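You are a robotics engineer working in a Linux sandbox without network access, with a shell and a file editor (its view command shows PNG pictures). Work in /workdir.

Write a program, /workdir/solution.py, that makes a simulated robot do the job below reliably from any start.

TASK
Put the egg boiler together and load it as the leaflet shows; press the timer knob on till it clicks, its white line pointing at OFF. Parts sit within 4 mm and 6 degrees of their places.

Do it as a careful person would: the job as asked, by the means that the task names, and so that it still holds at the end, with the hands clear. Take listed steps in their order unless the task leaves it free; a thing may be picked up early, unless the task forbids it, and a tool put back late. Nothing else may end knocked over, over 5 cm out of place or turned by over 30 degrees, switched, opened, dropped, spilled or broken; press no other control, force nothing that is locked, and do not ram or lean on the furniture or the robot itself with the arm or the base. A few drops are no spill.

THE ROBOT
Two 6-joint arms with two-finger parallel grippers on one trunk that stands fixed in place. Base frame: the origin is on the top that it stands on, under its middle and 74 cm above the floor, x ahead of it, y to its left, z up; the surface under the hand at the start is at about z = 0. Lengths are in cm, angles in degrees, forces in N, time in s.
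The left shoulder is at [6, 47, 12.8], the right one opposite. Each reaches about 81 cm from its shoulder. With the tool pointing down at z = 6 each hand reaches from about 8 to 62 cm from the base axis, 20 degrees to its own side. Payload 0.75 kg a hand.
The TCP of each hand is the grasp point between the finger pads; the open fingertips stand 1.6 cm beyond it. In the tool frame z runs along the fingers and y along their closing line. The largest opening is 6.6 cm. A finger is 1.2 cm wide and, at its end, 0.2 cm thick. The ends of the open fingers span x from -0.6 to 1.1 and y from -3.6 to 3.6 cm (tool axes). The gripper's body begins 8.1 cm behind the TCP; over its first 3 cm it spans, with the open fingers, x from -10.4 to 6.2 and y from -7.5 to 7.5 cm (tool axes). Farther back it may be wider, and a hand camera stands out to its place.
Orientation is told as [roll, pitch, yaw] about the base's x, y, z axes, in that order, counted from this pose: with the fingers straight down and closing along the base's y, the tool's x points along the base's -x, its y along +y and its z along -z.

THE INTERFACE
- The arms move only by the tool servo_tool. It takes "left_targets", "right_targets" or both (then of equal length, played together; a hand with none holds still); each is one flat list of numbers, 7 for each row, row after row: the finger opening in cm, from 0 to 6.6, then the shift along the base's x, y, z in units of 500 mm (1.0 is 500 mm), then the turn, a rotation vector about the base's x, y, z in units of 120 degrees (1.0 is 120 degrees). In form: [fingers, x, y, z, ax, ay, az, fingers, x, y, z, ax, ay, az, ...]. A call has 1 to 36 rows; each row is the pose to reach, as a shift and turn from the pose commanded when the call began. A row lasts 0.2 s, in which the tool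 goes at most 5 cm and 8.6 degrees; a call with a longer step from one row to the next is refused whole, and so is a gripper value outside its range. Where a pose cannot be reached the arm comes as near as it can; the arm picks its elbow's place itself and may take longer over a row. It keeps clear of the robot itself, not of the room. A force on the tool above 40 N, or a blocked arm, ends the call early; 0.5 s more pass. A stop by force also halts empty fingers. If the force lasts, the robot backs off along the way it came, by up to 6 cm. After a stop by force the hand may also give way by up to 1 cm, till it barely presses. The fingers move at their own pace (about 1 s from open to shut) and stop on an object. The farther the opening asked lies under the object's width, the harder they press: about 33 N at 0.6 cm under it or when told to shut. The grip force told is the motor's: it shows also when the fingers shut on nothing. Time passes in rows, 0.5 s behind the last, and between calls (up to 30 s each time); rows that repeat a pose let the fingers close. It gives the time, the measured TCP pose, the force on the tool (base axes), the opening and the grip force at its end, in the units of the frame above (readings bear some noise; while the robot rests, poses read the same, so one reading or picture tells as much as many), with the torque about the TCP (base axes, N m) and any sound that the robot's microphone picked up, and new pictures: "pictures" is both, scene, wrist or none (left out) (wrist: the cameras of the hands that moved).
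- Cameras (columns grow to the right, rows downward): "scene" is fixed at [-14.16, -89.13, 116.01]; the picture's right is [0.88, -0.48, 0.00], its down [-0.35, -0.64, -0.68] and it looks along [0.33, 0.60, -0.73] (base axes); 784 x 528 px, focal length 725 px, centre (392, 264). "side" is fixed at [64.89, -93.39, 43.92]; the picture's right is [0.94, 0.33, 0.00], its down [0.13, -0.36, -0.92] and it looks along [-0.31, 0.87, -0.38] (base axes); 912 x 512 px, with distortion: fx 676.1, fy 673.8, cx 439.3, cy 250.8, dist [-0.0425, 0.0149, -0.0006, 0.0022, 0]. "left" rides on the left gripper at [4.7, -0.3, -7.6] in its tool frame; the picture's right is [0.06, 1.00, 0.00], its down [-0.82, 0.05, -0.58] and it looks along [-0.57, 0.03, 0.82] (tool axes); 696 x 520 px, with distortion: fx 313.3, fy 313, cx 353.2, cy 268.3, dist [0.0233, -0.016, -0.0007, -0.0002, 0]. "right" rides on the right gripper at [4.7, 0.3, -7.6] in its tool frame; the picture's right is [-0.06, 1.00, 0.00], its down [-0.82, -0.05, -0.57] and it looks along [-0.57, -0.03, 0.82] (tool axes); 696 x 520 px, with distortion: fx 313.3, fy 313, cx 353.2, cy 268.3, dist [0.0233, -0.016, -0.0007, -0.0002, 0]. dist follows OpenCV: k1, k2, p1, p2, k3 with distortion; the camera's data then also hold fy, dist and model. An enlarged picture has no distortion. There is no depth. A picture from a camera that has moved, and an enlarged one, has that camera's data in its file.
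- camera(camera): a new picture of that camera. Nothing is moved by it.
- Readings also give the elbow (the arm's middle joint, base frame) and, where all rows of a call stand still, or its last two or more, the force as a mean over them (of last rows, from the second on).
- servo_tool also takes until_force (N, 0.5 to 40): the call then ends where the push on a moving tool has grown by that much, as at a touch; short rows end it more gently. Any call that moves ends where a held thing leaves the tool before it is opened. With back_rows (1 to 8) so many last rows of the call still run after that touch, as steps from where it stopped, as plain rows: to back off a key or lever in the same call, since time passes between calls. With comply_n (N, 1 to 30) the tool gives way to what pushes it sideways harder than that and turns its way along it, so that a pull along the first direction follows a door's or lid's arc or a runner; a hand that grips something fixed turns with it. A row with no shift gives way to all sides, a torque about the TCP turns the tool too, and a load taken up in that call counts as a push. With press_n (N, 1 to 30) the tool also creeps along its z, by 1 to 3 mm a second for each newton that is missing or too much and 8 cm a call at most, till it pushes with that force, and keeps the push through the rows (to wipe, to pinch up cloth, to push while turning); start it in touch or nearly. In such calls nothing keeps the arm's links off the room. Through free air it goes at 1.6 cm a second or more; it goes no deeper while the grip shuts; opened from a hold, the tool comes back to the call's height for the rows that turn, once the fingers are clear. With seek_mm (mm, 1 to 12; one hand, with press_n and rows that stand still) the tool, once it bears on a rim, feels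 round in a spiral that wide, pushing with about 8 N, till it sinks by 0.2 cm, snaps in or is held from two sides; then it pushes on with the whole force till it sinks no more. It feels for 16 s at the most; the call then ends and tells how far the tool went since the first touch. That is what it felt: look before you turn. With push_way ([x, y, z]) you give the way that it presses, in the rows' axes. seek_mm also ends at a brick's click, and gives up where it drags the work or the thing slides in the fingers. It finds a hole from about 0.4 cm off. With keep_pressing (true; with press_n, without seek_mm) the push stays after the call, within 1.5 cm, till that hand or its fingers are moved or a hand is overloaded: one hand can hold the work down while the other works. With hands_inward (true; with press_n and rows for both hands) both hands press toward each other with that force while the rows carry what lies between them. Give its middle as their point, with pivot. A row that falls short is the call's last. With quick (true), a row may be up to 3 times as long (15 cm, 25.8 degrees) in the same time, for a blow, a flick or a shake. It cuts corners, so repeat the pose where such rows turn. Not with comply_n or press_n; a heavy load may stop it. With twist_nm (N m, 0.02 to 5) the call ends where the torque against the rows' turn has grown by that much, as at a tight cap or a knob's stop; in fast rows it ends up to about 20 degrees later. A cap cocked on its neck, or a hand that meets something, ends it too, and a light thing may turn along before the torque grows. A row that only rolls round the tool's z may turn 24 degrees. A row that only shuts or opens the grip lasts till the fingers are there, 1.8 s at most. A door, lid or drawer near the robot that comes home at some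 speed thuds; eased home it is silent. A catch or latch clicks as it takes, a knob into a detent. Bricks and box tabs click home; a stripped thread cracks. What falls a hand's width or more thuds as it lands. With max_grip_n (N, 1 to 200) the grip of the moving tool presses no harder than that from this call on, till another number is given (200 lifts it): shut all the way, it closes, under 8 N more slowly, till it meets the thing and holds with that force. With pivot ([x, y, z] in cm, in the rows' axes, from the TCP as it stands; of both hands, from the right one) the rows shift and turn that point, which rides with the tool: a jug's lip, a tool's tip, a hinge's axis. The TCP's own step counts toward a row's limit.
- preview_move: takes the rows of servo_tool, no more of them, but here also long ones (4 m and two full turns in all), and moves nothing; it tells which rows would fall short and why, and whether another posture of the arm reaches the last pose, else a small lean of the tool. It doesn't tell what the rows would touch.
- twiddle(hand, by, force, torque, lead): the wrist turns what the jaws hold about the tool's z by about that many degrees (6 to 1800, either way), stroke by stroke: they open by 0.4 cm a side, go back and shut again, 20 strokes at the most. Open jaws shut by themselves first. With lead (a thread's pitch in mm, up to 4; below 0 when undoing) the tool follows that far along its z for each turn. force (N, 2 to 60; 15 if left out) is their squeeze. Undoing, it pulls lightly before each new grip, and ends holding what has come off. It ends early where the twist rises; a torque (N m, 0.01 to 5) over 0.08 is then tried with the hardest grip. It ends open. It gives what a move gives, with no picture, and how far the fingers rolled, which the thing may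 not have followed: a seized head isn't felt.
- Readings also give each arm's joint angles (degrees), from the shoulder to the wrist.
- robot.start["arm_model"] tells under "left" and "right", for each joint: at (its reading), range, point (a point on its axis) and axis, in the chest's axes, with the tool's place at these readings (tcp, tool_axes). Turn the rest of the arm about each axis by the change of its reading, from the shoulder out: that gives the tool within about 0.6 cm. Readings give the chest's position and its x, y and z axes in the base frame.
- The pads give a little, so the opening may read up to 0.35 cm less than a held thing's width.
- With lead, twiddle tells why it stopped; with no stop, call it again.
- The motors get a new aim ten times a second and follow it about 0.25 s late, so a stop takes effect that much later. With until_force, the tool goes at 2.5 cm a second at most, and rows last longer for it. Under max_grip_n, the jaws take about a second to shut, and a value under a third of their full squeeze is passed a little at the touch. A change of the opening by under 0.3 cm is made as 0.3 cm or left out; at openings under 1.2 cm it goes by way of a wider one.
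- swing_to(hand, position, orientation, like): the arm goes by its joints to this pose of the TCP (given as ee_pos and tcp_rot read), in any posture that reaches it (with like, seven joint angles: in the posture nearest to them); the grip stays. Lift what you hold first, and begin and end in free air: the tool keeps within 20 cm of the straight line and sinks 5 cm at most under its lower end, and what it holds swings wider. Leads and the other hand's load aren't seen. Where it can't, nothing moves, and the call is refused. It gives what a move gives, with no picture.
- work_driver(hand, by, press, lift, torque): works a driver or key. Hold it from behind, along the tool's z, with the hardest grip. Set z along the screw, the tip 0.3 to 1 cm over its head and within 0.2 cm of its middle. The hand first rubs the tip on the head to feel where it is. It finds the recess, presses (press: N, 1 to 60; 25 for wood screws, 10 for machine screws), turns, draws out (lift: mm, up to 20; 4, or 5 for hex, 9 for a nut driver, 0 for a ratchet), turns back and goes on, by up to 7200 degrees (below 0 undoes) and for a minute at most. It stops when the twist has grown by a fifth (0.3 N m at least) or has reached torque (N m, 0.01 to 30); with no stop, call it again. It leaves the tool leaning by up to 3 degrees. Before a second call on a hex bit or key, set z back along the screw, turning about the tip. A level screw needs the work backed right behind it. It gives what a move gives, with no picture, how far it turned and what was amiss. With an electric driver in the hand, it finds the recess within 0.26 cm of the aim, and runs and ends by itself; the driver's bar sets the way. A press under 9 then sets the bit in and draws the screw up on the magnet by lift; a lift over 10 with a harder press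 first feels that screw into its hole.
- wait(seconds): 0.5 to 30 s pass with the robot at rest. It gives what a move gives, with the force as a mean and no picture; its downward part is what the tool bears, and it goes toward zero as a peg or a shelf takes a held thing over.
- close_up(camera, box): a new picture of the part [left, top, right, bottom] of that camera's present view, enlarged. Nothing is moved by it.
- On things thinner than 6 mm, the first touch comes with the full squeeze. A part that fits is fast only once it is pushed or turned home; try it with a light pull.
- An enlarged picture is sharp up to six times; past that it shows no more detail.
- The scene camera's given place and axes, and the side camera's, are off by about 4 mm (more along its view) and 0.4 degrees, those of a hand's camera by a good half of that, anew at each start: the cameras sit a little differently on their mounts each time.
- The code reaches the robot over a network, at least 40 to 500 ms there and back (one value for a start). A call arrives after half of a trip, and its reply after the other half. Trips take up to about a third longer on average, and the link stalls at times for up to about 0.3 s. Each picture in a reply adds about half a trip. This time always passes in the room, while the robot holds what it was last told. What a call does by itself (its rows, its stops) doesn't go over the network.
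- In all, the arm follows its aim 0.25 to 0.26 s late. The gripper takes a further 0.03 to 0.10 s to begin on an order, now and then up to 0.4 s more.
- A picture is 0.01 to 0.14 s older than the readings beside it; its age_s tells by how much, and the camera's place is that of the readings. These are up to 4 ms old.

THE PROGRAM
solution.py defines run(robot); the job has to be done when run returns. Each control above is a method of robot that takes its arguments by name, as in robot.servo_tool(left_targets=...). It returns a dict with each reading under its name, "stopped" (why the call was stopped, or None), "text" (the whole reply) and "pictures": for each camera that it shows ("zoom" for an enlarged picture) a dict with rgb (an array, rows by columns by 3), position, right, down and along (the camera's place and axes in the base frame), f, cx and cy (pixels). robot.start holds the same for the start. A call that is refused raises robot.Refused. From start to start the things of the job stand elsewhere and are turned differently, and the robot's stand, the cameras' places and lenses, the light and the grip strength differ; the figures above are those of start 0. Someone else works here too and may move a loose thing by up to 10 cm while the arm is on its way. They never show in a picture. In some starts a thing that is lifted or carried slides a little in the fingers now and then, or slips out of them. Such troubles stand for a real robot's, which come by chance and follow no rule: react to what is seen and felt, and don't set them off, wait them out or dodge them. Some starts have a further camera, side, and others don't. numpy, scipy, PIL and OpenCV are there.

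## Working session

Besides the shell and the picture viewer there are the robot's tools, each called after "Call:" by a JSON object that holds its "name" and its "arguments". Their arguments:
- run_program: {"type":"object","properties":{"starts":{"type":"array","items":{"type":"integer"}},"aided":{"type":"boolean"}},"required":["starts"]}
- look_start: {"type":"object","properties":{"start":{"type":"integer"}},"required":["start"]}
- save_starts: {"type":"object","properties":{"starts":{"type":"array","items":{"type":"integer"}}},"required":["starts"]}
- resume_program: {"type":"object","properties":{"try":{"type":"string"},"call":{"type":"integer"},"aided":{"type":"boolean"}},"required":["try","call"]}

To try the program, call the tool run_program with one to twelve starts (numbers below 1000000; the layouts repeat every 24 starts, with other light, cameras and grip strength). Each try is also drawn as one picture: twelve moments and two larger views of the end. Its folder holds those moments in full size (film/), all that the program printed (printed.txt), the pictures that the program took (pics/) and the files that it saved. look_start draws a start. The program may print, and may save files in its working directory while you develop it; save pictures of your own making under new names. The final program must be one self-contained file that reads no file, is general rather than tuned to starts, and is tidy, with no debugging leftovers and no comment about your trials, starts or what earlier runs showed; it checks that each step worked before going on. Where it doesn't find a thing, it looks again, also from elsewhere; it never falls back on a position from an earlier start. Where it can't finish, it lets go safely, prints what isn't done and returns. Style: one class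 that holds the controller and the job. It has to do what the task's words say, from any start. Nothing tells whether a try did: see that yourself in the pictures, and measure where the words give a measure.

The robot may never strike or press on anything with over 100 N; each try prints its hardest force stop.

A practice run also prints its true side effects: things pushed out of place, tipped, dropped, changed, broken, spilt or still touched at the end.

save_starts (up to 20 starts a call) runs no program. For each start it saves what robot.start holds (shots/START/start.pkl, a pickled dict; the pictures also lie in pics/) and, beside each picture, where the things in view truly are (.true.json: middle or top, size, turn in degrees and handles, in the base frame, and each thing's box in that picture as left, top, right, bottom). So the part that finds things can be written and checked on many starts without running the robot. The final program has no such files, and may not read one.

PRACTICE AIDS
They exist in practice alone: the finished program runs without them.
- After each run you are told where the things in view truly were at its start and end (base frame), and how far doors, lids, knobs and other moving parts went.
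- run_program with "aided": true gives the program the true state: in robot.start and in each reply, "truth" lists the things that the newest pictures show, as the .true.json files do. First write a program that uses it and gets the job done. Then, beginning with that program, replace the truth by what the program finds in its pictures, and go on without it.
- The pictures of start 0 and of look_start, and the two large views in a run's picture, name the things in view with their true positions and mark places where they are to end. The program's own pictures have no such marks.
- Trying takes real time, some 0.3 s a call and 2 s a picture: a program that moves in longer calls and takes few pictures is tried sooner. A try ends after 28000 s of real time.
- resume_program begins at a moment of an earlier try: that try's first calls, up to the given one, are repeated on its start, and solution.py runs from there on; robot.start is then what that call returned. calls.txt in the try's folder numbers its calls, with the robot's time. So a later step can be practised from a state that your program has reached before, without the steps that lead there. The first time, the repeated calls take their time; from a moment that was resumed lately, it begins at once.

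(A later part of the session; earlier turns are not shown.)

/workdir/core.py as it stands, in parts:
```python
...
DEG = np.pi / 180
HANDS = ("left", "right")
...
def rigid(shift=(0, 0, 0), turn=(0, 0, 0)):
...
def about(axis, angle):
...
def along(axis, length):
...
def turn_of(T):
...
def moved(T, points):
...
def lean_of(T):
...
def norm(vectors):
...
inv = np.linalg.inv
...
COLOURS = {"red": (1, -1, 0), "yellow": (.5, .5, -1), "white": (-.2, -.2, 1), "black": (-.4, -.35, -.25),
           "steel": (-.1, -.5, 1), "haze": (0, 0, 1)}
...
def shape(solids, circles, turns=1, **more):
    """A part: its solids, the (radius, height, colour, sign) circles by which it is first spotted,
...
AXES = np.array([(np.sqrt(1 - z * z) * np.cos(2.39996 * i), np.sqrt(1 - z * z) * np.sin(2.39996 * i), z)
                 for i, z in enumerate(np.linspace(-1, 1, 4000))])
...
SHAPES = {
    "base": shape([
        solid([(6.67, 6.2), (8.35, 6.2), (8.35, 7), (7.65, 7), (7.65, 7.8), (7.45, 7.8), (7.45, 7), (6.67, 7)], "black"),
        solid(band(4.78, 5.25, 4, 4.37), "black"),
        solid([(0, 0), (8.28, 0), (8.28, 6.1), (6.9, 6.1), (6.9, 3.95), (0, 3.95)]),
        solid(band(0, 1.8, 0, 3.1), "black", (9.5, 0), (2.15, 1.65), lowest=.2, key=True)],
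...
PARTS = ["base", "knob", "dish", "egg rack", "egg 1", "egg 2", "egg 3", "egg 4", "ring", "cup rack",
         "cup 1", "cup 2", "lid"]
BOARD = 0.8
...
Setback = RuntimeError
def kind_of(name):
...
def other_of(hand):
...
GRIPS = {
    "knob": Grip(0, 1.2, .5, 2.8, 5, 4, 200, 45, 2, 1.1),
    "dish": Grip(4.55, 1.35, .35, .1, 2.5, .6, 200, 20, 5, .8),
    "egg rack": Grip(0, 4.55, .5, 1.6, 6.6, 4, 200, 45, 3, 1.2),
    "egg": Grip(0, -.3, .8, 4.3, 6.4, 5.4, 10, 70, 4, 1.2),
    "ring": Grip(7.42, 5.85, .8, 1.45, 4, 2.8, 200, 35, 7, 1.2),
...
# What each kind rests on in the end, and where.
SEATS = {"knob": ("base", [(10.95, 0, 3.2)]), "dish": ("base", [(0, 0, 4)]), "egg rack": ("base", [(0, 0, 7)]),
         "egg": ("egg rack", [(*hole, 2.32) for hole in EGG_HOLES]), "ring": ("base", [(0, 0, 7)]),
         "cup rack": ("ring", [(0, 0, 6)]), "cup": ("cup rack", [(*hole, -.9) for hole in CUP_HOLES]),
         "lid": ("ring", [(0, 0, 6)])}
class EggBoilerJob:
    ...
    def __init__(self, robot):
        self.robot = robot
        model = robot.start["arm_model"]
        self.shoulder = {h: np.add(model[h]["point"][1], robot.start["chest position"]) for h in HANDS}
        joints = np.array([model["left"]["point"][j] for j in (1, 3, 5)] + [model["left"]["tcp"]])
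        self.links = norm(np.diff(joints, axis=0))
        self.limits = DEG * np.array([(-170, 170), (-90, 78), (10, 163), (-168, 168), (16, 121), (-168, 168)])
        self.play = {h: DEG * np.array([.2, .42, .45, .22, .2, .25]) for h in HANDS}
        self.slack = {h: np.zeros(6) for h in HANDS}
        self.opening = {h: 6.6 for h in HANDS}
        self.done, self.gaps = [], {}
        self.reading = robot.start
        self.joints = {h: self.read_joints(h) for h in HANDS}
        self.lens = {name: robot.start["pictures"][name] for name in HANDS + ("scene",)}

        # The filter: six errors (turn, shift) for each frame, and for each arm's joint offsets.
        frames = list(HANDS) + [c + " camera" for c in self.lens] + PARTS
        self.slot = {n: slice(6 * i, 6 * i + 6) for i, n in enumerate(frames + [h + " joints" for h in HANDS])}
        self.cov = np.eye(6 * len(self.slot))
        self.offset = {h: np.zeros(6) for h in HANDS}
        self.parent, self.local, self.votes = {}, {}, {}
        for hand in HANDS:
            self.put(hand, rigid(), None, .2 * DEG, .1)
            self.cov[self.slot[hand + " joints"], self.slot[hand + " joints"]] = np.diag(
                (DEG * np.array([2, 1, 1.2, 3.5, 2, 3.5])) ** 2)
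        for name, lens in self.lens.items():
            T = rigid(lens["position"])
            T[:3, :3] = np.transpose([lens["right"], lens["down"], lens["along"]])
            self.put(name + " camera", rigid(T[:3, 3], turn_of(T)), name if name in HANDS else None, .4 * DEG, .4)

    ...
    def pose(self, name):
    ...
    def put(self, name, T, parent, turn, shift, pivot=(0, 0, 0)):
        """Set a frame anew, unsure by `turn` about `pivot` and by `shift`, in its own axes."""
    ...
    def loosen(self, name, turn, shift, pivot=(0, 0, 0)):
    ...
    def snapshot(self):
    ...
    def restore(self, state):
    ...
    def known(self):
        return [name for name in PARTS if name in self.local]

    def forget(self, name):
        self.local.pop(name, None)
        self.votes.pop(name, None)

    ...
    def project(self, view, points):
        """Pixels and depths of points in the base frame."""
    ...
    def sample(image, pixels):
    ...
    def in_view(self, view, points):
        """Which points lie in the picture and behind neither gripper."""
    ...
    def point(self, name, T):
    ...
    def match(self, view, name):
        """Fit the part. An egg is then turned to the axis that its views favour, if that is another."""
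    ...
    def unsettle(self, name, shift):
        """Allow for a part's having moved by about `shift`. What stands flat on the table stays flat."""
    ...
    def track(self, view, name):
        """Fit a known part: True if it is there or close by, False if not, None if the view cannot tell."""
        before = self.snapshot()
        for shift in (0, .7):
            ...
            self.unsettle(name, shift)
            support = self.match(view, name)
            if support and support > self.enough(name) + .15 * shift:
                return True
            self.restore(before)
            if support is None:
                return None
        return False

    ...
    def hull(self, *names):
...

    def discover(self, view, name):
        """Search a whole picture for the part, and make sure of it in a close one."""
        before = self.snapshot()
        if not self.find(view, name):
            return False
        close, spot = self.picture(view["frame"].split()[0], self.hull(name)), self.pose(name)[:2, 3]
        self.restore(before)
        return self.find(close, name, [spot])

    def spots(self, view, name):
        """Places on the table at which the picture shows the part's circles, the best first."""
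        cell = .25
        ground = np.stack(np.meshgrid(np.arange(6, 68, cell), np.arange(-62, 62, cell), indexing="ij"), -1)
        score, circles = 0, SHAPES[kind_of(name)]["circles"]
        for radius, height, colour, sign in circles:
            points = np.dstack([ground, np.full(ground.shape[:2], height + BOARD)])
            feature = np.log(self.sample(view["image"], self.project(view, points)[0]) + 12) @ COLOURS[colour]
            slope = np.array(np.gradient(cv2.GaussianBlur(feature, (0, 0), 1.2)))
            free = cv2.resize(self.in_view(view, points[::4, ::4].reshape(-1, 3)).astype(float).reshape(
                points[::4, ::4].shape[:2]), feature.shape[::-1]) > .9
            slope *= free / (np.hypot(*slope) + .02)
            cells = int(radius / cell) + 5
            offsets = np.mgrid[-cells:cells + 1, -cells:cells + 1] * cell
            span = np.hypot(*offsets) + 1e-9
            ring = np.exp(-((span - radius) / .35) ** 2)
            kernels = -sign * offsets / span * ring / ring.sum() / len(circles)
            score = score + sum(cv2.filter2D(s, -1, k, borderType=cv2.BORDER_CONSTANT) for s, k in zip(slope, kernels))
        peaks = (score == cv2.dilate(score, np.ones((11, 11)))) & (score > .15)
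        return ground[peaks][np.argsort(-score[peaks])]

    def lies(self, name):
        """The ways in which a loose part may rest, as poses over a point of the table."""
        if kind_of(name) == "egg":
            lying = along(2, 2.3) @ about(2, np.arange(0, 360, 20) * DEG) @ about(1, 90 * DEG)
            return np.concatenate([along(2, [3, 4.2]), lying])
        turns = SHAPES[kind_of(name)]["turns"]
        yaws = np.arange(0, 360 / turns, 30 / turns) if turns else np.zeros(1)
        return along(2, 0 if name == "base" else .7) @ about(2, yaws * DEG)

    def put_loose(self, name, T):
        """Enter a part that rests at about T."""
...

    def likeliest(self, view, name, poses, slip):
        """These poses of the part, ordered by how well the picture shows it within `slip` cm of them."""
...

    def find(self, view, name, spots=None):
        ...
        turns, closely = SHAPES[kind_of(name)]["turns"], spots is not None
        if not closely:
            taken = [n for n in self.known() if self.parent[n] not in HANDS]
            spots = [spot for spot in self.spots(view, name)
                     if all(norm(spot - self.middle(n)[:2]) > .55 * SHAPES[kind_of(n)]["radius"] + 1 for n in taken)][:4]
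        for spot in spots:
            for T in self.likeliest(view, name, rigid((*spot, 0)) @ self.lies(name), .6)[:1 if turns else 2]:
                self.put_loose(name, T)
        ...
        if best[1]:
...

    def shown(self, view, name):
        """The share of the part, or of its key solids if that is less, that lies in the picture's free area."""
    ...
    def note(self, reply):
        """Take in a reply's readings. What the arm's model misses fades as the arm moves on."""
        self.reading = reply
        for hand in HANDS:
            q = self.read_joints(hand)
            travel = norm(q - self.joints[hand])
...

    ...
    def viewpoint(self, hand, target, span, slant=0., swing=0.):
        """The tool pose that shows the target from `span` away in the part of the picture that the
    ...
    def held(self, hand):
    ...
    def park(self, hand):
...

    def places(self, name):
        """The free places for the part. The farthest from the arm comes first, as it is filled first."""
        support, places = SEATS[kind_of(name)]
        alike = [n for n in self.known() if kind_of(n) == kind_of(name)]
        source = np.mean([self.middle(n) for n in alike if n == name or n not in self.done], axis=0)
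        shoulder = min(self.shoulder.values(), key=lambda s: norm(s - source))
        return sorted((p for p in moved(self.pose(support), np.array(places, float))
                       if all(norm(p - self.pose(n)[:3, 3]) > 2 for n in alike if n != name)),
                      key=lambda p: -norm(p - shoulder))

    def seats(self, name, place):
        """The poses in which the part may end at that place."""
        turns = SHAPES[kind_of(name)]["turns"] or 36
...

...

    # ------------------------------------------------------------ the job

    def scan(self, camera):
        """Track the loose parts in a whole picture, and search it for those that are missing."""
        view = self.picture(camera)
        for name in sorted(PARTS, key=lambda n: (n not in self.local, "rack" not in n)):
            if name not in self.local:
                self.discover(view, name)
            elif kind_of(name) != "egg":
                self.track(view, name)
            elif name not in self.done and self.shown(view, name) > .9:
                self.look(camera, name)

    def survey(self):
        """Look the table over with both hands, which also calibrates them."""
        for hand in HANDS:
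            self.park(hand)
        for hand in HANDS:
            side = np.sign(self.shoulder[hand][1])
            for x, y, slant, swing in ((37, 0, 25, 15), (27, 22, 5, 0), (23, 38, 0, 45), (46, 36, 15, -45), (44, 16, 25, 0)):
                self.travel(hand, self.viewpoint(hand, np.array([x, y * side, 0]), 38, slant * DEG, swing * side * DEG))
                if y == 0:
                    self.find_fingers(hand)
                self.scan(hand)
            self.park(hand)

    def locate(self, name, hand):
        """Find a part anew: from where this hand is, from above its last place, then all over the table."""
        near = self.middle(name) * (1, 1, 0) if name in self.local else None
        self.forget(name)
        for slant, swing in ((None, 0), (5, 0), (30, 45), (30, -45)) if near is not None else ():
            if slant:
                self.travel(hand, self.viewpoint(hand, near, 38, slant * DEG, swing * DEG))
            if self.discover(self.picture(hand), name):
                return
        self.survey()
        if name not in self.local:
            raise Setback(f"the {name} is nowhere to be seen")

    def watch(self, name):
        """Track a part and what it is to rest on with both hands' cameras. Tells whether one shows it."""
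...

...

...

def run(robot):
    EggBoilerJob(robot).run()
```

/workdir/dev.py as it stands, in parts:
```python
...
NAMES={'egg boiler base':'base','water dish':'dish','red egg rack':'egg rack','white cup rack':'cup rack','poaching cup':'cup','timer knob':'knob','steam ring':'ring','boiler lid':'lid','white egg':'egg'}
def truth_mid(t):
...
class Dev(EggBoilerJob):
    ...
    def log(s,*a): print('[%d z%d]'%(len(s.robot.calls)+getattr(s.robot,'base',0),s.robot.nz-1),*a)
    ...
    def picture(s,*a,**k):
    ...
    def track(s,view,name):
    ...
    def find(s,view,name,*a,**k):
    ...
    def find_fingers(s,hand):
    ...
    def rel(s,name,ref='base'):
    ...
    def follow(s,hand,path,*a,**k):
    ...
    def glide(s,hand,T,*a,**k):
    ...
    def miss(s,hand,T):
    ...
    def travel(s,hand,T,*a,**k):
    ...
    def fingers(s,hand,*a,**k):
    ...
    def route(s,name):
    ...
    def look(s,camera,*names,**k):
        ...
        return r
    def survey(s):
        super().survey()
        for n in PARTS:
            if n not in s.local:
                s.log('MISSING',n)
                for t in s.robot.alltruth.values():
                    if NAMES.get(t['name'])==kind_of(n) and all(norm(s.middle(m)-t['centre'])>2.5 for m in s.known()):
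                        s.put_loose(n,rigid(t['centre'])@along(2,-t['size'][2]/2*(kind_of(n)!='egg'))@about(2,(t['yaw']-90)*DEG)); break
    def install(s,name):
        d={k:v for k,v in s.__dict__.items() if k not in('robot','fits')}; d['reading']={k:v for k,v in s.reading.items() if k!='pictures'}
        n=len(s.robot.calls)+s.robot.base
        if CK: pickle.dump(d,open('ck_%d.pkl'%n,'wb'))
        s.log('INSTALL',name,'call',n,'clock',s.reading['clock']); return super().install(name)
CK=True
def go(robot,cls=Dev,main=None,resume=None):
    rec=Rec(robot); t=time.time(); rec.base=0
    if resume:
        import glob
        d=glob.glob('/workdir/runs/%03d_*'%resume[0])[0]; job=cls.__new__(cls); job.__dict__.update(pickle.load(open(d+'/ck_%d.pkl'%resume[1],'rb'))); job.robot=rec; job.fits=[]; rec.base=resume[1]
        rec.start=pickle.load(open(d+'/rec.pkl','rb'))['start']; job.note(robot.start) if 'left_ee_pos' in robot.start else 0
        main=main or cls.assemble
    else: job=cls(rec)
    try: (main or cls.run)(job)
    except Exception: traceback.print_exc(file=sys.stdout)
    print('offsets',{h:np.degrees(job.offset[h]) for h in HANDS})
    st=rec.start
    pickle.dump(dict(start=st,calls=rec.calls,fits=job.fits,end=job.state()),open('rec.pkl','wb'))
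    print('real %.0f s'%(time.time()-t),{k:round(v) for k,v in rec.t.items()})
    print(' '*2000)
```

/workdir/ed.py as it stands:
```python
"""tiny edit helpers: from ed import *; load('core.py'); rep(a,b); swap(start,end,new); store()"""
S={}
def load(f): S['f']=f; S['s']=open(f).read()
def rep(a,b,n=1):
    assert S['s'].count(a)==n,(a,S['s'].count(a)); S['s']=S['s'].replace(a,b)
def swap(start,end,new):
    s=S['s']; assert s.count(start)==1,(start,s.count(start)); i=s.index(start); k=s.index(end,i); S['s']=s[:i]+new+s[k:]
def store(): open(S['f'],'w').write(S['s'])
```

```bash
cd /workdir; python3 - <<'E'
import pickle,numpy as np
np.set_printoptions(suppress=True,precision=2,linewidth=170)
d=pickle.load(open('runs/013_start12/rec.pkl','rb'))
for i,(k,kw,r) in enumerate(d['calls']):
    if k=='servo_tool' and 'right_targets' in kw and i<48:
        a=np.array(kw['right_targets']).reshape(-1,7)
        print(i+46,len(a),'shift',a[-1,1:4]*50,'turn',a[-1,4:]*120,'pos',r['right_ee_pos'],'F',r['right_force'],r.get('right_mean force'),r['right_joint angles'])
E
sed -n 31,72p runs/013_start12/printed.txt | grep glide | cut -c1-220
```

```text
47 15 shift [ 26.39  25.58 -18.66] turn [ 0.61 -0.94 25.18] pos [51.42, -17.48, 8.29] F [-13.7, -9.2, -2.1] [-14.21, -9.34, -2.1] [32.3, 42.1, 0.0, 53.3, 2.0, 85.4, -3.0]
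49 6 shift [ 0.01 -0.1  -3.41] turn [-0.66  0.16 -3.92] pos [51.64, -17.51, 5.38] F [1.8, 1.0, 3.8] None [32.3, 43.3, 0.0, 56.7, 1.6, 80.3, 0.5]
51 6 shift [-0.16  0.15 -2.9 ] turn [0.04 0.8  0.29] pos [51.43, -17.51, 2.48] F [-0.6, -0.9, 3.4] None [32.4, 45.0, 0.0, 59.2, 1.7, 76.9, 0.5]
52 2 shift [ 0.4  -0.06  0.36] turn [ 0.43 -0.09 -0.35] pos [51.43, -17.49, 2.48] F [-14.4, -8.9, 0.6] None [32.3, 45.1, 0.0, 59.1, 1.9, 76.9, 0.4]
53 2 shift [0.22 0.18 0.36] turn [ 0.31 -0.28 -0.01] pos [51.59, -17.33, 2.72] F [-14.5, -9.4, -0.2] None [32.3, 45.5, 0.0, 57.8, 2.0, 77.8, 0.4]
54 3 shift [0. 0. 0.] turn [0. 0. 0.] pos [51.62, -17.13, 2.68] F [-6.2, -4.4, 1.1] [-7.87, -5.03, 0.6] [32.3, 45.6, 0.0, 57.8, 2.5, 77.5, 0.4]
55 6 shift [0.16 0.11 3.63] turn [ 0.41 -0.6  -0.35] pos [51.55, -17.17, 4.7] F [-0.2, -1.1, -6.2] None [32.3, 45.4, 0.0, 54.2, 2.5, 82.4, 0.4]
57 19 shift [-24.91  16.28   1.37] turn [ -2.09   0.24 -28.3 ] pos [27.32, -0.71, 8.22] F [1.3, 2.1, 4.0] [1.05, 1.62, 3.24] [65.3, 33.8, 0.0, 68.2, -0.1, 78.0, 62.3]
60 7 shift [ 0.01 -0.49 -2.12] turn [-0.83 -0.32 -1.35] pos [27.3, -1.28, 6.12] F [1.0, 2.0, 3.1] None [65.3, 34.2, 0.0, 71.6, -0.7, 74.8, 63.6]
61 2 shift [-0.03  0.32  0.19] turn [0.39 0.32 0.33] pos [27.21, -1.29, 6.0] F [-2.8, -7.6, 1.5] None [65.3, 34.3, 0.0, 71.6, -0.6, 74.9, 63.6]
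64 2 shift [-0.06  0.01  0.45] turn [1.19 0.07 0.62] pos [27.15, -1.08, 5.95] F [3.2, 8.6, 0.3] None [65.3, 34.3, 0.0, 71.7, -0.2, 74.3, 63.2]
65 2 shift [ 0.07 -0.01  0.19] turn [0.28 0.09 0.4 ] pos [27.0, -1.05, 5.94] F [1.2, 4.4, -0.9] None [65.3, 34.3, 0.0, 71.7, 0.4, 74.4, 62.5]
66 2 shift [0.38 0.18 0.58] turn [ 0.43 -0.67 -0.55] pos [27.11, -1.06, 5.96] F [2.0, 4.6, -3.9] None [65.2, 34.3, 0.0, 71.7, 0.2, 74.3, 62.4]
67 2 shift [ 0.1  -0.03  0.16] turn [ 0.1  -0.21 -0.21] pos [27.18, -1.08, 6.14] F [-1.5, -2.7, -4.2] None [65.2, 34.3, 0.0, 71.4, 0.2, 74.7, 62.4]
70 5 shift [-0.24 -0.2  -0.66] turn [0.27 0.65 0.25] pos [27.2, -0.95, 5.91] F [4.4, 12.3, 0.3] None [65.1, 34.2, 0.0, 72.0, 0.6, 73.6, 62.4]
73 2 shift [-0.05 -0.12 -0.25] turn [0.48 0.63 0.17] pos [27.17, -1.05, 5.58] F [6.3, 15.2, -1.0] None [64.8, 34.1, 0.0, 73.0, 1.3, 72.5, 61.8]
76 2 shift [ 0.09  0.2  -0.41] turn [-0.22  0.5  -0.06] pos [27.18, -1.06, 5.59] F [-0.4, 0.3, -0.4] None [64.6, 34.0, 0.0, 73.0, 1.8, 72.5, 61.3]
79 2 shift [-0.03 -0.01 -0.25] turn [-0.08  0.59 -0.56] pos [27.21, -1.09, 5.63] F [-1.1, -2.6, 0.6] None [64.3, 34.0, 0.0, 72.9, 2.4, 72.7, 61.3]
82 6 shift [-0.26 -0.28 -1.15] turn [-1.48 -2.97  0.31] pos [27.26, -1.07, 4.95] F [3.8, 7.9, 6.5] None [65.5, 34.0, 0.0, 74.3, -0.9, 70.5, 63.5]
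85 3 shift [0. 0. 0.] turn [ 0.  0. -0.] pos [27.24, -1.0, 4.97] F [0.6, 2.5, 1.8] [0.76, 2.39, 0.78] [65.5, 34.0, 0.0, 74.3, -0.8, 70.4, 63.5]
86 6 shift [0.04 0.47 4.08] turn [ 1.57 -0.23  0.47] pos [27.21, -1.12, 7.36] F [0.9, 3.1, -5.3] None [65.5, 33.1, 0.0, 71.1, -0.8, 75.5, 63.2]
87 3 shift [0. 0. 0.] turn [0. 0. 0.] pos [27.2, -1.01, 7.55] F [0.6, 2.3, -3.7] [1.81, 3.31, -3.97] [65.5, 32.9, 0.0, 71.1, -0.7, 75.4, 63.0]
90 2 shift [-0.14 -0.32 -1.52] turn [-0.98  0.45 -0.27] pos [27.19, -1.01, 7.02] F [2.7, 7.7, 1.3] None [65.5, 32.9, 0.0, 72.2, -0.6, 73.9, 63.0]
91 13 shift [0. 0. 0.] turn [-0. -0.  0.] pos [27.17, -1.02, 6.56] F [-0.2, 1.9, 9.3] [1.57, 3.79, 7.79] [65.5, 32.7, 0.0, 73.4, -0.6, 72.3, 63.0]
93 13 shift [0. 0. 0.] turn [ 0. -0.  0.] pos [27.16, -1.01, 6.54] F [-1.3, -2.4, 13.6] [0.44, 1.38, 14.0] [65.5, 32.5, 0.0, 73.8, -0.5, 71.7, 63.0]
[70 z8] glide (0.05, 1, 0.3) [0.17] left [-0.   -0.13 -0.12] [-0.15 -0.12  0.15] F [4.4, 12.3, 0.3]
[73 z10] glide (0.05, 1, 0.3) [0.18] left [ 0.01 -0.03  0.06] [-0.08  0.05  0.03] F [6.3, 15.2, -1.0]
[76 z12] glide (0.05, 1, 0.3) [0.05] left [-0.03 -0.   -0.1 ] [-0.2  -0.11 -0.18] F [-0.4, 0.3, -0.4]
[79 z14] glide (0.05, 1, 0.3) [0.14] left [-0.08  0.03 -0.31] [-0.33 -0.09  0.18] F [-1.1, -2.6, 0.6]
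[82 z16] glide (0.05, 1, 0.3) [0.37] left [-0.05 -0.04 -0.05] [-0.32  0.11  0.06] F [3.8, 7.9, 6.5]
[86 z18] glide (0.5,) [1.5  0.34] left [0.01 0.15 0.58] [ 1.06 -0.42 -0.03] F [0.9, 3.1, -5.3]
```

```bash
cd /workdir; cp core.py core_v3.py
python3 - <<'E'
from ed import *
load('core.py')
rep('[(10.95, 0, 3.2)]','[(10.95, 0, 3.1)]')
rep('''        self.done, self.gaps = [], {}
''','''        self.done, self.gaps, self.surveys, self.clicked = [], {}, 0, False
''')
rep('''        return [name for name in PARTS if name in self.local]

    def forget(self, name):
        self.local.pop(name, None)
''','''        """The parts whose poses are known, with those of all that they rest on."""
        names = []
        for name in PARTS:
            if name in self.local and self.parent[name] in (None, *HANDS, *names):
                names.append(name)
        return names

    def forget(self, name):
        self.local.pop(name, None)
''')
# search at two levels
swap('    def discover(self, view, name):','    def likeliest(', '''    def discover(self, view, name):
        """Search a whole picture for the part, and make sure of it in a close one."""
        before = self.snapshot()
        if not self.find(view, name):
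            return False
        close = self.picture(view["frame"].split()[0], self.hull(name))
        spot = np.r_[self.pose(name)[:2, 3], self.level(name) if self.parent[name] else 0]
        self.restore(before)
        return self.find(close, name, [spot])

    def level(self, name):
        """How much higher the part rests on the boiler than on the table; 0 before its turn has come."""
        return self.places(name)[0][2] - self.lies(name)[0, 2, 3] if name in self.begun else 0

    def spots(self, view, name, level):
        """Free places at this level at which the picture shows the part's circles, the best first."""
        cell = .25
        ground = np.stack(np.meshgrid(np.arange(6, 68, cell), np.arange(-62, 62, cell), [level], indexing="ij"), -1)[:, :, 0]
        score, circles = 0, SHAPES[kind_of(name)]["circles"]
        for radius, height, colour, sign in circles:
            points = ground + (0, 0, height + BOARD)
            feature = np.log(self.sample(view["image"], self.project(view, points)[0]) + 12) @ COLOURS[colour]
            slope = np.array(np.gradient(cv2.GaussianBlur(feature, (0, 0), 1.2)))
            free = cv2.resize(self.in_view(view, points[::4, ::4].reshape(-1, 3)).astype(float).reshape(
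                points[::4, ::4].shape[:2]), feature.shape[::-1]) > .9
            slope *= free / (np.hypot(*slope) + .02)
            cells = int(radius / cell) + 5
            offsets = np.mgrid[-cells:cells + 1, -cells:cells + 1] * cell
            span = np.hypot(*offsets) + 1e-9
            ring = np.exp(-((span - radius) / .35) ** 2)
            kernels = -sign * offsets / span * ring / ring.sum() / len(circles)
            score = score + sum(cv2.filter2D(s, -1, k, borderType=cv2.BORDER_CONSTANT) for s, k in zip(slope, kernels))
        peaks = (score == cv2.dilate(score, np.ones((11, 11)))) & (score > .15)
        if level:
            peaks &= norm(ground[..., :2] - self.places(name)[0][:2]) < 11
        for other in self.known():
            if self.parent[other] not in HANDS and (kind_of(other) == kind_of(name) or not level):
                peaks &= norm(ground[..., :2] - self.middle(other)[:2]) > .55 * SHAPES[kind_of(other)]["radius"] + 1
        return list(ground[peaks][np.argsort(-score[peaks])][:4])

    def lies(self, name):
        """The ways in which a loose part may rest, as poses over a point of the table."""
        if kind_of(name) == "egg":
            lying = along(2, 2.3) @ about(2, np.arange(0, 360, 20) * DEG) @ about(1, 90 * DEG)
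            return np.concatenate([along(2, [3, 4.2]), lying])
        turns = SHAPES[kind_of(name)]["turns"]
        yaws = np.arange(0, 360 / turns, 30 / turns) if turns else np.zeros(1)
        return along(2, 0 if name == "base" else .7) @ about(2, yaws * DEG)

    def put_loose(self, name, T, level=0):
        """Enter a part that rests at about T, on the table or, higher up, on the boiler."""
        support = SEATS[kind_of(name)][0] if level else None
        if kind_of(name) == "egg":
            self.put(name, T, support, (.2, .2, .01), 1)
            self.votes[name] = (3. * (np.abs(AXES[:, 2] - .65) < .3) + 5 * (AXES[:, 2] < -.35)) * (not level)
        else:
            tilt, height = {"base": (.1, .03), "ring": (4, .4), "lid": (4, .4)}.get(
                name, (6, .6) if name in self.begun else (.5, .4))
            self.put(name, T, support, (tilt * DEG, tilt * DEG, .15 if SHAPES[kind_of(name)]["turns"] else .01),
                     (2, 2, height))

''')
swap('''        if not closely:
            taken''','''                support = self.match(view, name)
                if turns and closely''','''        if not closely:
            spots = [spot for level in {0, self.level(name)} for spot in self.spots(view, name, level)]
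        for spot in spots:
            for T in self.likeliest(view, name, rigid(spot) @ self.lies(name), .6)[:1 if turns else 2]:
                self.put_loose(name, T, spot[2])
''')
rep('''                    self.restore(before)
                    self.put_loose(name, T)
''','''                    self.restore(before)
                    self.put_loose(name, T, spot[2])
''')
rep("self.done, self.gaps, self.surveys, self.clicked = [], {}, 0, False","self.begun, self.done, self.gaps, self.surveys, self.clicked = set(), set(), {}, 0, False")
rep('''        self.reading = reply
''','''        self.reading = reply
        self.clicked |= any(sound in str(reply.get("heard")) for sound in ("snap", "click"))
''')
swap('    def places(self, name):','    def seats(', '''    def places(self, name):
        """The free places for the part. The one that it is at comes first, then the farthest from the
        arm, which would be hard to fill later."""
        support, places = SEATS[kind_of(name)]
        at = {n: self.pose(n)[:3, 3] for n in self.known() if kind_of(n) == kind_of(name)}
        side = np.sign(sum(point[1] for n, point in at.items() if n not in self.done))
        shoulder = self.shoulder["left" if side > 0 else "right"]
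        return sorted((p for p in moved(self.pose(support), np.array(places, float))
                       if all(norm(p - point) > 2 for n, point in at.items() if n != name)),
                      key=lambda p: (norm(p - at.get(name, 0)) > 2, -norm(p - shoulder)))

''')
swap('    # ------------------------------------------------------------ the job','def run(robot):','''    # ------------------------------------------------------------ the job

    def scan(self, camera):
        """Track the loose parts in a whole picture, and search it for those that are missing."""
        view = self.picture(camera)
        for name in sorted(PARTS, key=lambda n: (n not in self.local, "rack" not in n)):
            if name not in self.local:
                self.discover(view, name)
            elif name in self.known() and not self.parent[name]:
                if kind_of(name) != "egg":
                    self.track(view, name)
                elif self.shown(view, name) > .9:
                    self.look(camera, name)

    def survey(self):
        """Look the table over with both hands, which also calibrates them; each time from other sides."""
        turn, self.surveys = (0, 30, -30)[self.surveys % 3], self.surveys + 1
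        for hand in HANDS:
            self.park(hand)
        for hand in HANDS:
            side = np.sign(self.shoulder[hand][1])
            for x, y, slant, swing in ((37, 0, 25, 15), (27, 22, 5, 0), (23, 38, 0, 45), (46, 36, 15, -45), (44, 16, 25, 0)):
                self.travel(hand, self.viewpoint(hand, np.array([x, y * side, 0]), 38, (slant + abs(turn) / 2) * DEG,
                                                 (swing + turn) * side * DEG))
                if y == 0 and not turn:
                    self.find_fingers(hand)
                self.scan(hand)
            self.park(hand)

    def locate(self, name):
        """Find a part anew: from above its last place and from two sides, then all over the table."""
        if name in self.known():
            near = self.middle(name)
            hand = min(HANDS, key=lambda h: norm(self.pose(h)[:3, 3] - near) + norm(self.shoulder[h] - near))
            near[2] = min(near[2], 6 * (norm(near[:2] - self.middle("base")[:2]) < 12))
            self.forget(name)
            for slant, swing in ((10, 0), (30, 45), (30, -45)):
                self.travel(hand, self.viewpoint(hand, near, 38, slant * DEG, swing * DEG))
                if self.discover(self.picture(hand), name):
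                    return
        self.survey()
        if name not in self.local:
            raise Setback(f"the {name} is nowhere to be seen")

    def watch(self, *names):
        """Track parts and what they are to rest on with both hands' cameras. Gives those that one shows."""
        names, seen = list({"base": 0, SEATS[kind_of(names[0])][0]: 0, **dict.fromkeys(names)}), set()
        for hand in HANDS:
            view = self.picture(hand, self.hull(*names))
            seen |= {name for name in names if view and self.track(view, name)}
        return seen

    def look_out(self, hand, name, span, slant):
        T = self.viewpoint(hand, np.mean(moved(self.pose(SEATS[kind_of(name)][0]), np.array(SEATS[kind_of(name)][1])), 0)
                           + (0, 0, 2), span, slant * DEG)
        if self.miss(hand, T) > 4:
            self.travel(hand, T)

    def approach(self, name):
        """Bring a hand before the part, planning anew until a close look bears the plan out. The other
        hand stands by to watch the boiler."""
        for _ in range(5):
            hand, grasp, stop = self.route(name)
            planned = self.pose(name)
            if planned[1, 3] * np.sign(self.shoulder[hand][1]) > -6:
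                self.look_out(other_of(hand), name, 36, 55)
            else:
                self.park(other_of(hand))
            self.travel(hand, planned @ grasp @ along(2, -6))
            self.unsettle(name, .1)
            if not self.look(hand, name):
                self.locate(name)
            elif norm(turn_of(inv(planned) @ self.pose(name))) < 8 * DEG and norm((planned - self.pose(name))[:3, 3]) < 1.5:
                return hand, grasp, stop
        raise Setback(f"the {name} is not seen from close by")

    def gripping(self, hand, name):
        return abs(self.reading[hand + "_gripper_width"] - GRIPS[kind_of(name)].width) < .6

    def pick(self, name, hand, grasp):
        """Take the part up with this grasp and learn how it lies in the fingers."""
        grip = GRIPS[kind_of(name)]
        self.opening[hand] = grip.come
        self.glide(hand, self.pose(name) @ grasp @ along(2, -2.5), .25)
        self.unsettle(name, .05)
        if not self.look(hand, name):
            raise Setback(f"the {name} is not where it was")
        self.glide(hand, self.pose(name) @ grasp)
        self.fingers(hand, 0, grip.force)
        if not self.gripping(hand, name):
            raise Setback(f"the fingers missed the {name}")
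        T = self.pose(name)
        T = self.pose(hand) @ along(1, -(inv(self.pose(hand)) @ T @ grasp)[1, 3]) @ inv(self.pose(hand)) @ T
        self.put(name, T, hand, 3 * DEG, .15, grasp[:3, 3])
        self.votes.pop(name, None)
        self.glide(hand, along(2, 3) @ self.pose(hand), 1)
        if not self.look(hand, name):
            raise Setback(f"the {name} is not seen in the fingers")

    def place(self, name, hand, stop):
        """Carry the held part to its seat, or to a stop on the way there, and let go of it."""
        grip, support = GRIPS[kind_of(name)], SEATS[kind_of(name)][0]
        goals, self.gaps = self.seats(name, self.places(name)[0]) if stop is None else stop[None], {}
        plan = self.plan(name, None, goals, [hand], inv(self.local[name])[None])
        if not plan:
            raise Setback(f"the {name} cannot be brought to its place")
        seat = inv(self.pose(support)) @ plan[3]

        def aim(height):
            return along(2, height) @ self.pose(support) @ seat @ inv(self.local[name])

        def check():
            self.unsettle(name, .05)
            if name not in self.watch(name) or not self.gripping(hand, name):
                raise Setback(f"the {name} is not seen in the fingers")

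        self.travel(hand, aim(grip.above), 3)
        check()
        for _ in range(4):
            self.glide(hand, aim(grip.enters), .2, 2, .6)
            check()
            self.glide(hand, aim(grip.enters), .1, 5, .6)
            self.glide(hand, aim(.1), .1, 1, .6)
            check()
            if (self.pose(hand) - aim(0))[2, 3] < .5:
                break
        else:
            raise Setback(f"the {name} does not go in")
        self.glide(hand, aim(.05), .08, 5, .6)
        self.put(name, self.pose(support) @ seat, support, 2 * DEG, (.2, .2, .1))
        if kind_of(name) == "egg":
            self.put(name, self.pose(name), support, (.1, .1, .01), .06, (0, 0, -.65))
            self.votes[name] = 6. * (AXES @ self.pose(name)[:3, 2] < .9)
        self.let_go(hand, grip.go)

    def let_go(self, hand, opening):
        self.fingers(hand, max(opening, self.opening[hand]))
        self.glide(hand, self.pose(hand) @ along(2, -4), 1, 2)
        self.opening[hand] = 6.6

    def put_back(self, name, hand, source, grasp):
        """After a setback, set down what is still held where it came from, and draw the hand back."""
        if self.held(hand) and self.gripping(hand, name):
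            self.glide(hand, along(2, 2) @ self.pose(hand), 1, 1)
            self.travel(hand, along(2, 3) @ source @ grasp, 3)
            self.glide(hand, along(2, .2) @ source @ grasp, .2, 2, .6)
            self.put_loose(name, source)
        elif self.held(hand):
            self.put_loose(name, self.pose(name))
        self.let_go(hand, GRIPS[kind_of(name)].come)

    def move(self, name):
        """Bring the part to its place, or a step nearer to it, and see where it has come to rest."""
        hand, grasp, stop = self.approach(name)
        source = self.pose(name)
        self.begun.add(name)
        try:
            self.pick(name, hand, grasp)
            self.place(name, hand, stop)
        except Setback as setback:
            print(f"Trying again: {setback}.")
            self.put_back(name, hand, source, grasp)
            self.locate(name)
        self.review(name, hand)

    def review(self, name, hand):
        """Look at the parts of this kind on the boiler, from further sides if one of them doesn't show."""
        names = [n for n in self.known() if kind_of(n) == kind_of(name) and self.parent[n]]
        for other in names:
            if other != name:
                self.loosen(other, (.03, .03, 0), .01, (0, 0, -.65))
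        for span, slant in ((28, 30), (34, 55), (32, 5)):
            if names:
                self.look_out(hand, name, span, slant)
                names = [n for n in names if n not in self.watch(*names)] if len(names) == 1 else list(set(names) - self.watch(*names))
        for other in names:
            self.locate(other)

    def misfit(self, name):
        """How far the part is from its place, where 1 is the 4 mm or 6 degrees that are allowed."""
        if name not in self.known() or not self.parent[name]:
            return np.inf
        T, seats = self.pose(name), self.seats(name, self.places(name)[0])
        turn = norm(turn_of(inv(T) @ seats)).min() if SHAPES[kind_of(name)]["turns"] else lean_of(inv(seats[0]) @ T)
        middle = moved(seats[0], SHAPES[kind_of(name)]["middle"][None])[0]
        return max(norm(self.middle(name) - middle) / .4, turn / (6 * DEG))

    def press_knob(self):
        """Press on the knob's top with the fingertips, harder each time, till it clicks."""
        hand, grasp, _ = self.approach("knob")
        self.fingers(hand, 1.2)
        T = self.pose("knob") @ grasp
        T[:3, 3] = moved(self.pose("knob"), np.array([[0, 0, 2.8]]))[0] - T[:3, :3] @ (.4, 0, 1.6)
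        self.glide(hand, T)
        for force in (10, 17, 24, 30, 30):
            if not self.clicked:
                self.follow(hand, [self.joints[hand]] * 12, press_n=force, push_way=[0, 0, -1])
        self.glide(hand, along(2, 3) @ T, 1)
        self.opening[hand] = 6.6
        self.unsettle("knob", .1)
        self.review("knob", hand)

    def install(self, kind):
        """Seat all the parts of one kind. The margin asked for shrinks with each further try. Eggs that
        lie come first, while there is room to raise them."""
        names = [name for name in PARTS if kind_of(name) == kind]
        tries = dict.fromkeys(names, 0)
        while True:
            self.done -= set(names)
            self.done |= {n for n in names if self.misfit(n) < min(.4 + .15 * tries[n], .9)}
            left = [n for n in names if n not in self.done]
            if not left and (kind != "knob" or self.clicked):
                return
            name = max(left or names, key=lambda n: 50 * (lean_of(self.pose(n)) > .3) - norm(self.middle(n) - self.middle("base"))
                       if n in self.known() else 99)
            tries[name] += 1
            if tries[name] > 8:
                self.done.discard(name)
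                raise Setback(f"the {name} could not be seated")
            try:
                if name not in self.known():
                    self.locate(name)
                self.move(name) if left else self.press_knob()
            except Setback as setback:
                print(f"Trying again: {setback}.")

    def assemble(self):
        for kind in SEATS:
            if not any(kind_of(name) == kind for name in self.done):
                self.install(kind)
        for hand in HANDS:
            self.park(hand)

    def run(self):
        self.survey()
        if "base" not in self.local:
            self.locate("base")
        self.assemble()


''')
rep('''                names = [n for n in names if n not in self.watch(*names)] if len(names) == 1 else list(set(names) - self.watch(*names))
''','''                seen = self.watch(*names)
                names = [n for n in names if n not in seen]
''')
store()
load('dev.py')
swap('    def survey(s):','CK=True','''    def survey(s):
        super().survey()
        for n in PARTS:
            if n not in s.local: s.log('MISSING',n)
    def watch(s,*names):
        r=super().watch(*names)
        for n in names:
            if s.parent[n] in HANDS:
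                D=s.local[n]@s.grasp; s.log('  in hand: shift',D[:3,3],'turn',np.degrees(turn_of(D)),'|',s.rel(n),s.true(n))
            else: s.log('  placed:',s.rel(n),'misfit %.2f'%s.misfit(n),s.true(n))
        return r
    def true(s,n):
        t=s.robot.truth
        if not t: return ''
        s.base_t=next((x for x in t if x['name']=='egg boiler base'),getattr(s,'base_t',None)); c=[x for x in t if NAMES.get(x['name'])==kind_of(n)]
        if not c or not s.base_t: return ''
        x=min(c,key=lambda x:norm(truth_mid(x)-s.middle(n))); B=rigid(s.base_t['centre'])@about(2,(s.base_t['yaw']-90)*DEG)@rigid((-2.5,0,-3.9))
        return 'TRUE %s tilt %s yaw %s'%(moved(inv(B),truth_mid(x)[None])[0],x['tilt'],(x['yaw']-s.base_t['yaw']+180)%360-180)
    def locate(s,name): s.log('LOCATE',name); return super().locate(name)
    def move(s,name): s.log('MOVE',name); return super().move(name)
    def install(s,name):
        d={k:v for k,v in s.__dict__.items() if k not in('robot','fits')}; d['reading']={k:v for k,v in s.reading.items() if k!='pictures'}
        n=len(s.robot.calls)+s.robot.base
        if CK: pickle.dump(d,open('ck_%d.pkl'%n,'wb'))
        s.log('INSTALL',name,'call',n,'clock',s.reading['clock']); r=super().install(name)
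        for m in s.known():
            if kind_of(m)==name: s.log('DONE',s.rel(m),'misfit %.2f'%s.misfit(m),s.true(m))
''')
store()
E
cat > solution.py <<'E'
import sys; sys.path.insert(0,'/workdir')
import dev
def run(robot): dev.go(robot)
E
OMP_NUM_THREADS=1 python3 t2.py 0 12 14
```

```text
Traceback (most recent call last):
  File "/workdir/t2.py", line 21, in <module>
    j.put(n,j.seats(n,j.places(n)[0])[0],None,.01,.1); j.done.append(n)
                                                       ^^^^^^^^^^^^^
AttributeError: 'set' object has no attribute 'append'
```

```bash
cd /workdir; sed -i 's/done.append/done.add/g' t2.py; OMP_NUM_THREADS=1 python3 t2.py 0 12 14; python3 -m pyflakes core.py 2>/dev/null | head
```

```text
12 knob r 0.5 0>0 | dish r 1.8 0>0 (5s) | egg rack l 0.0 10>10 | egg 1 l 0.8 16>16 | egg 2 l 0.8 21>21 | egg 3 l 0.3 3>3 | egg 4 l 0.2 3>3 | ring l 0.0 8>8 | cup rack r 0.1 15>15 | cup 1 l 2.1 21>21 | cup 2 l 1.3 2>2 | lid r 0.2 25>25
14 knob r 0.5 0>0 | dish r 1.8 0>0 (5s) | egg rack l 0.0 10>10 | egg 3 l 0.5 16>16 | egg 1 l 0.6 11>11 | egg 2 l 0.4 3>3 | egg 4 l 0.2 3>3 | ring l 0.0 5>5 | cup rack r 0.1 19>19 | cup 1 l 2.0 17>17 | cup 2 l 1.2 0>0 | lid r 0.3 25>25
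```

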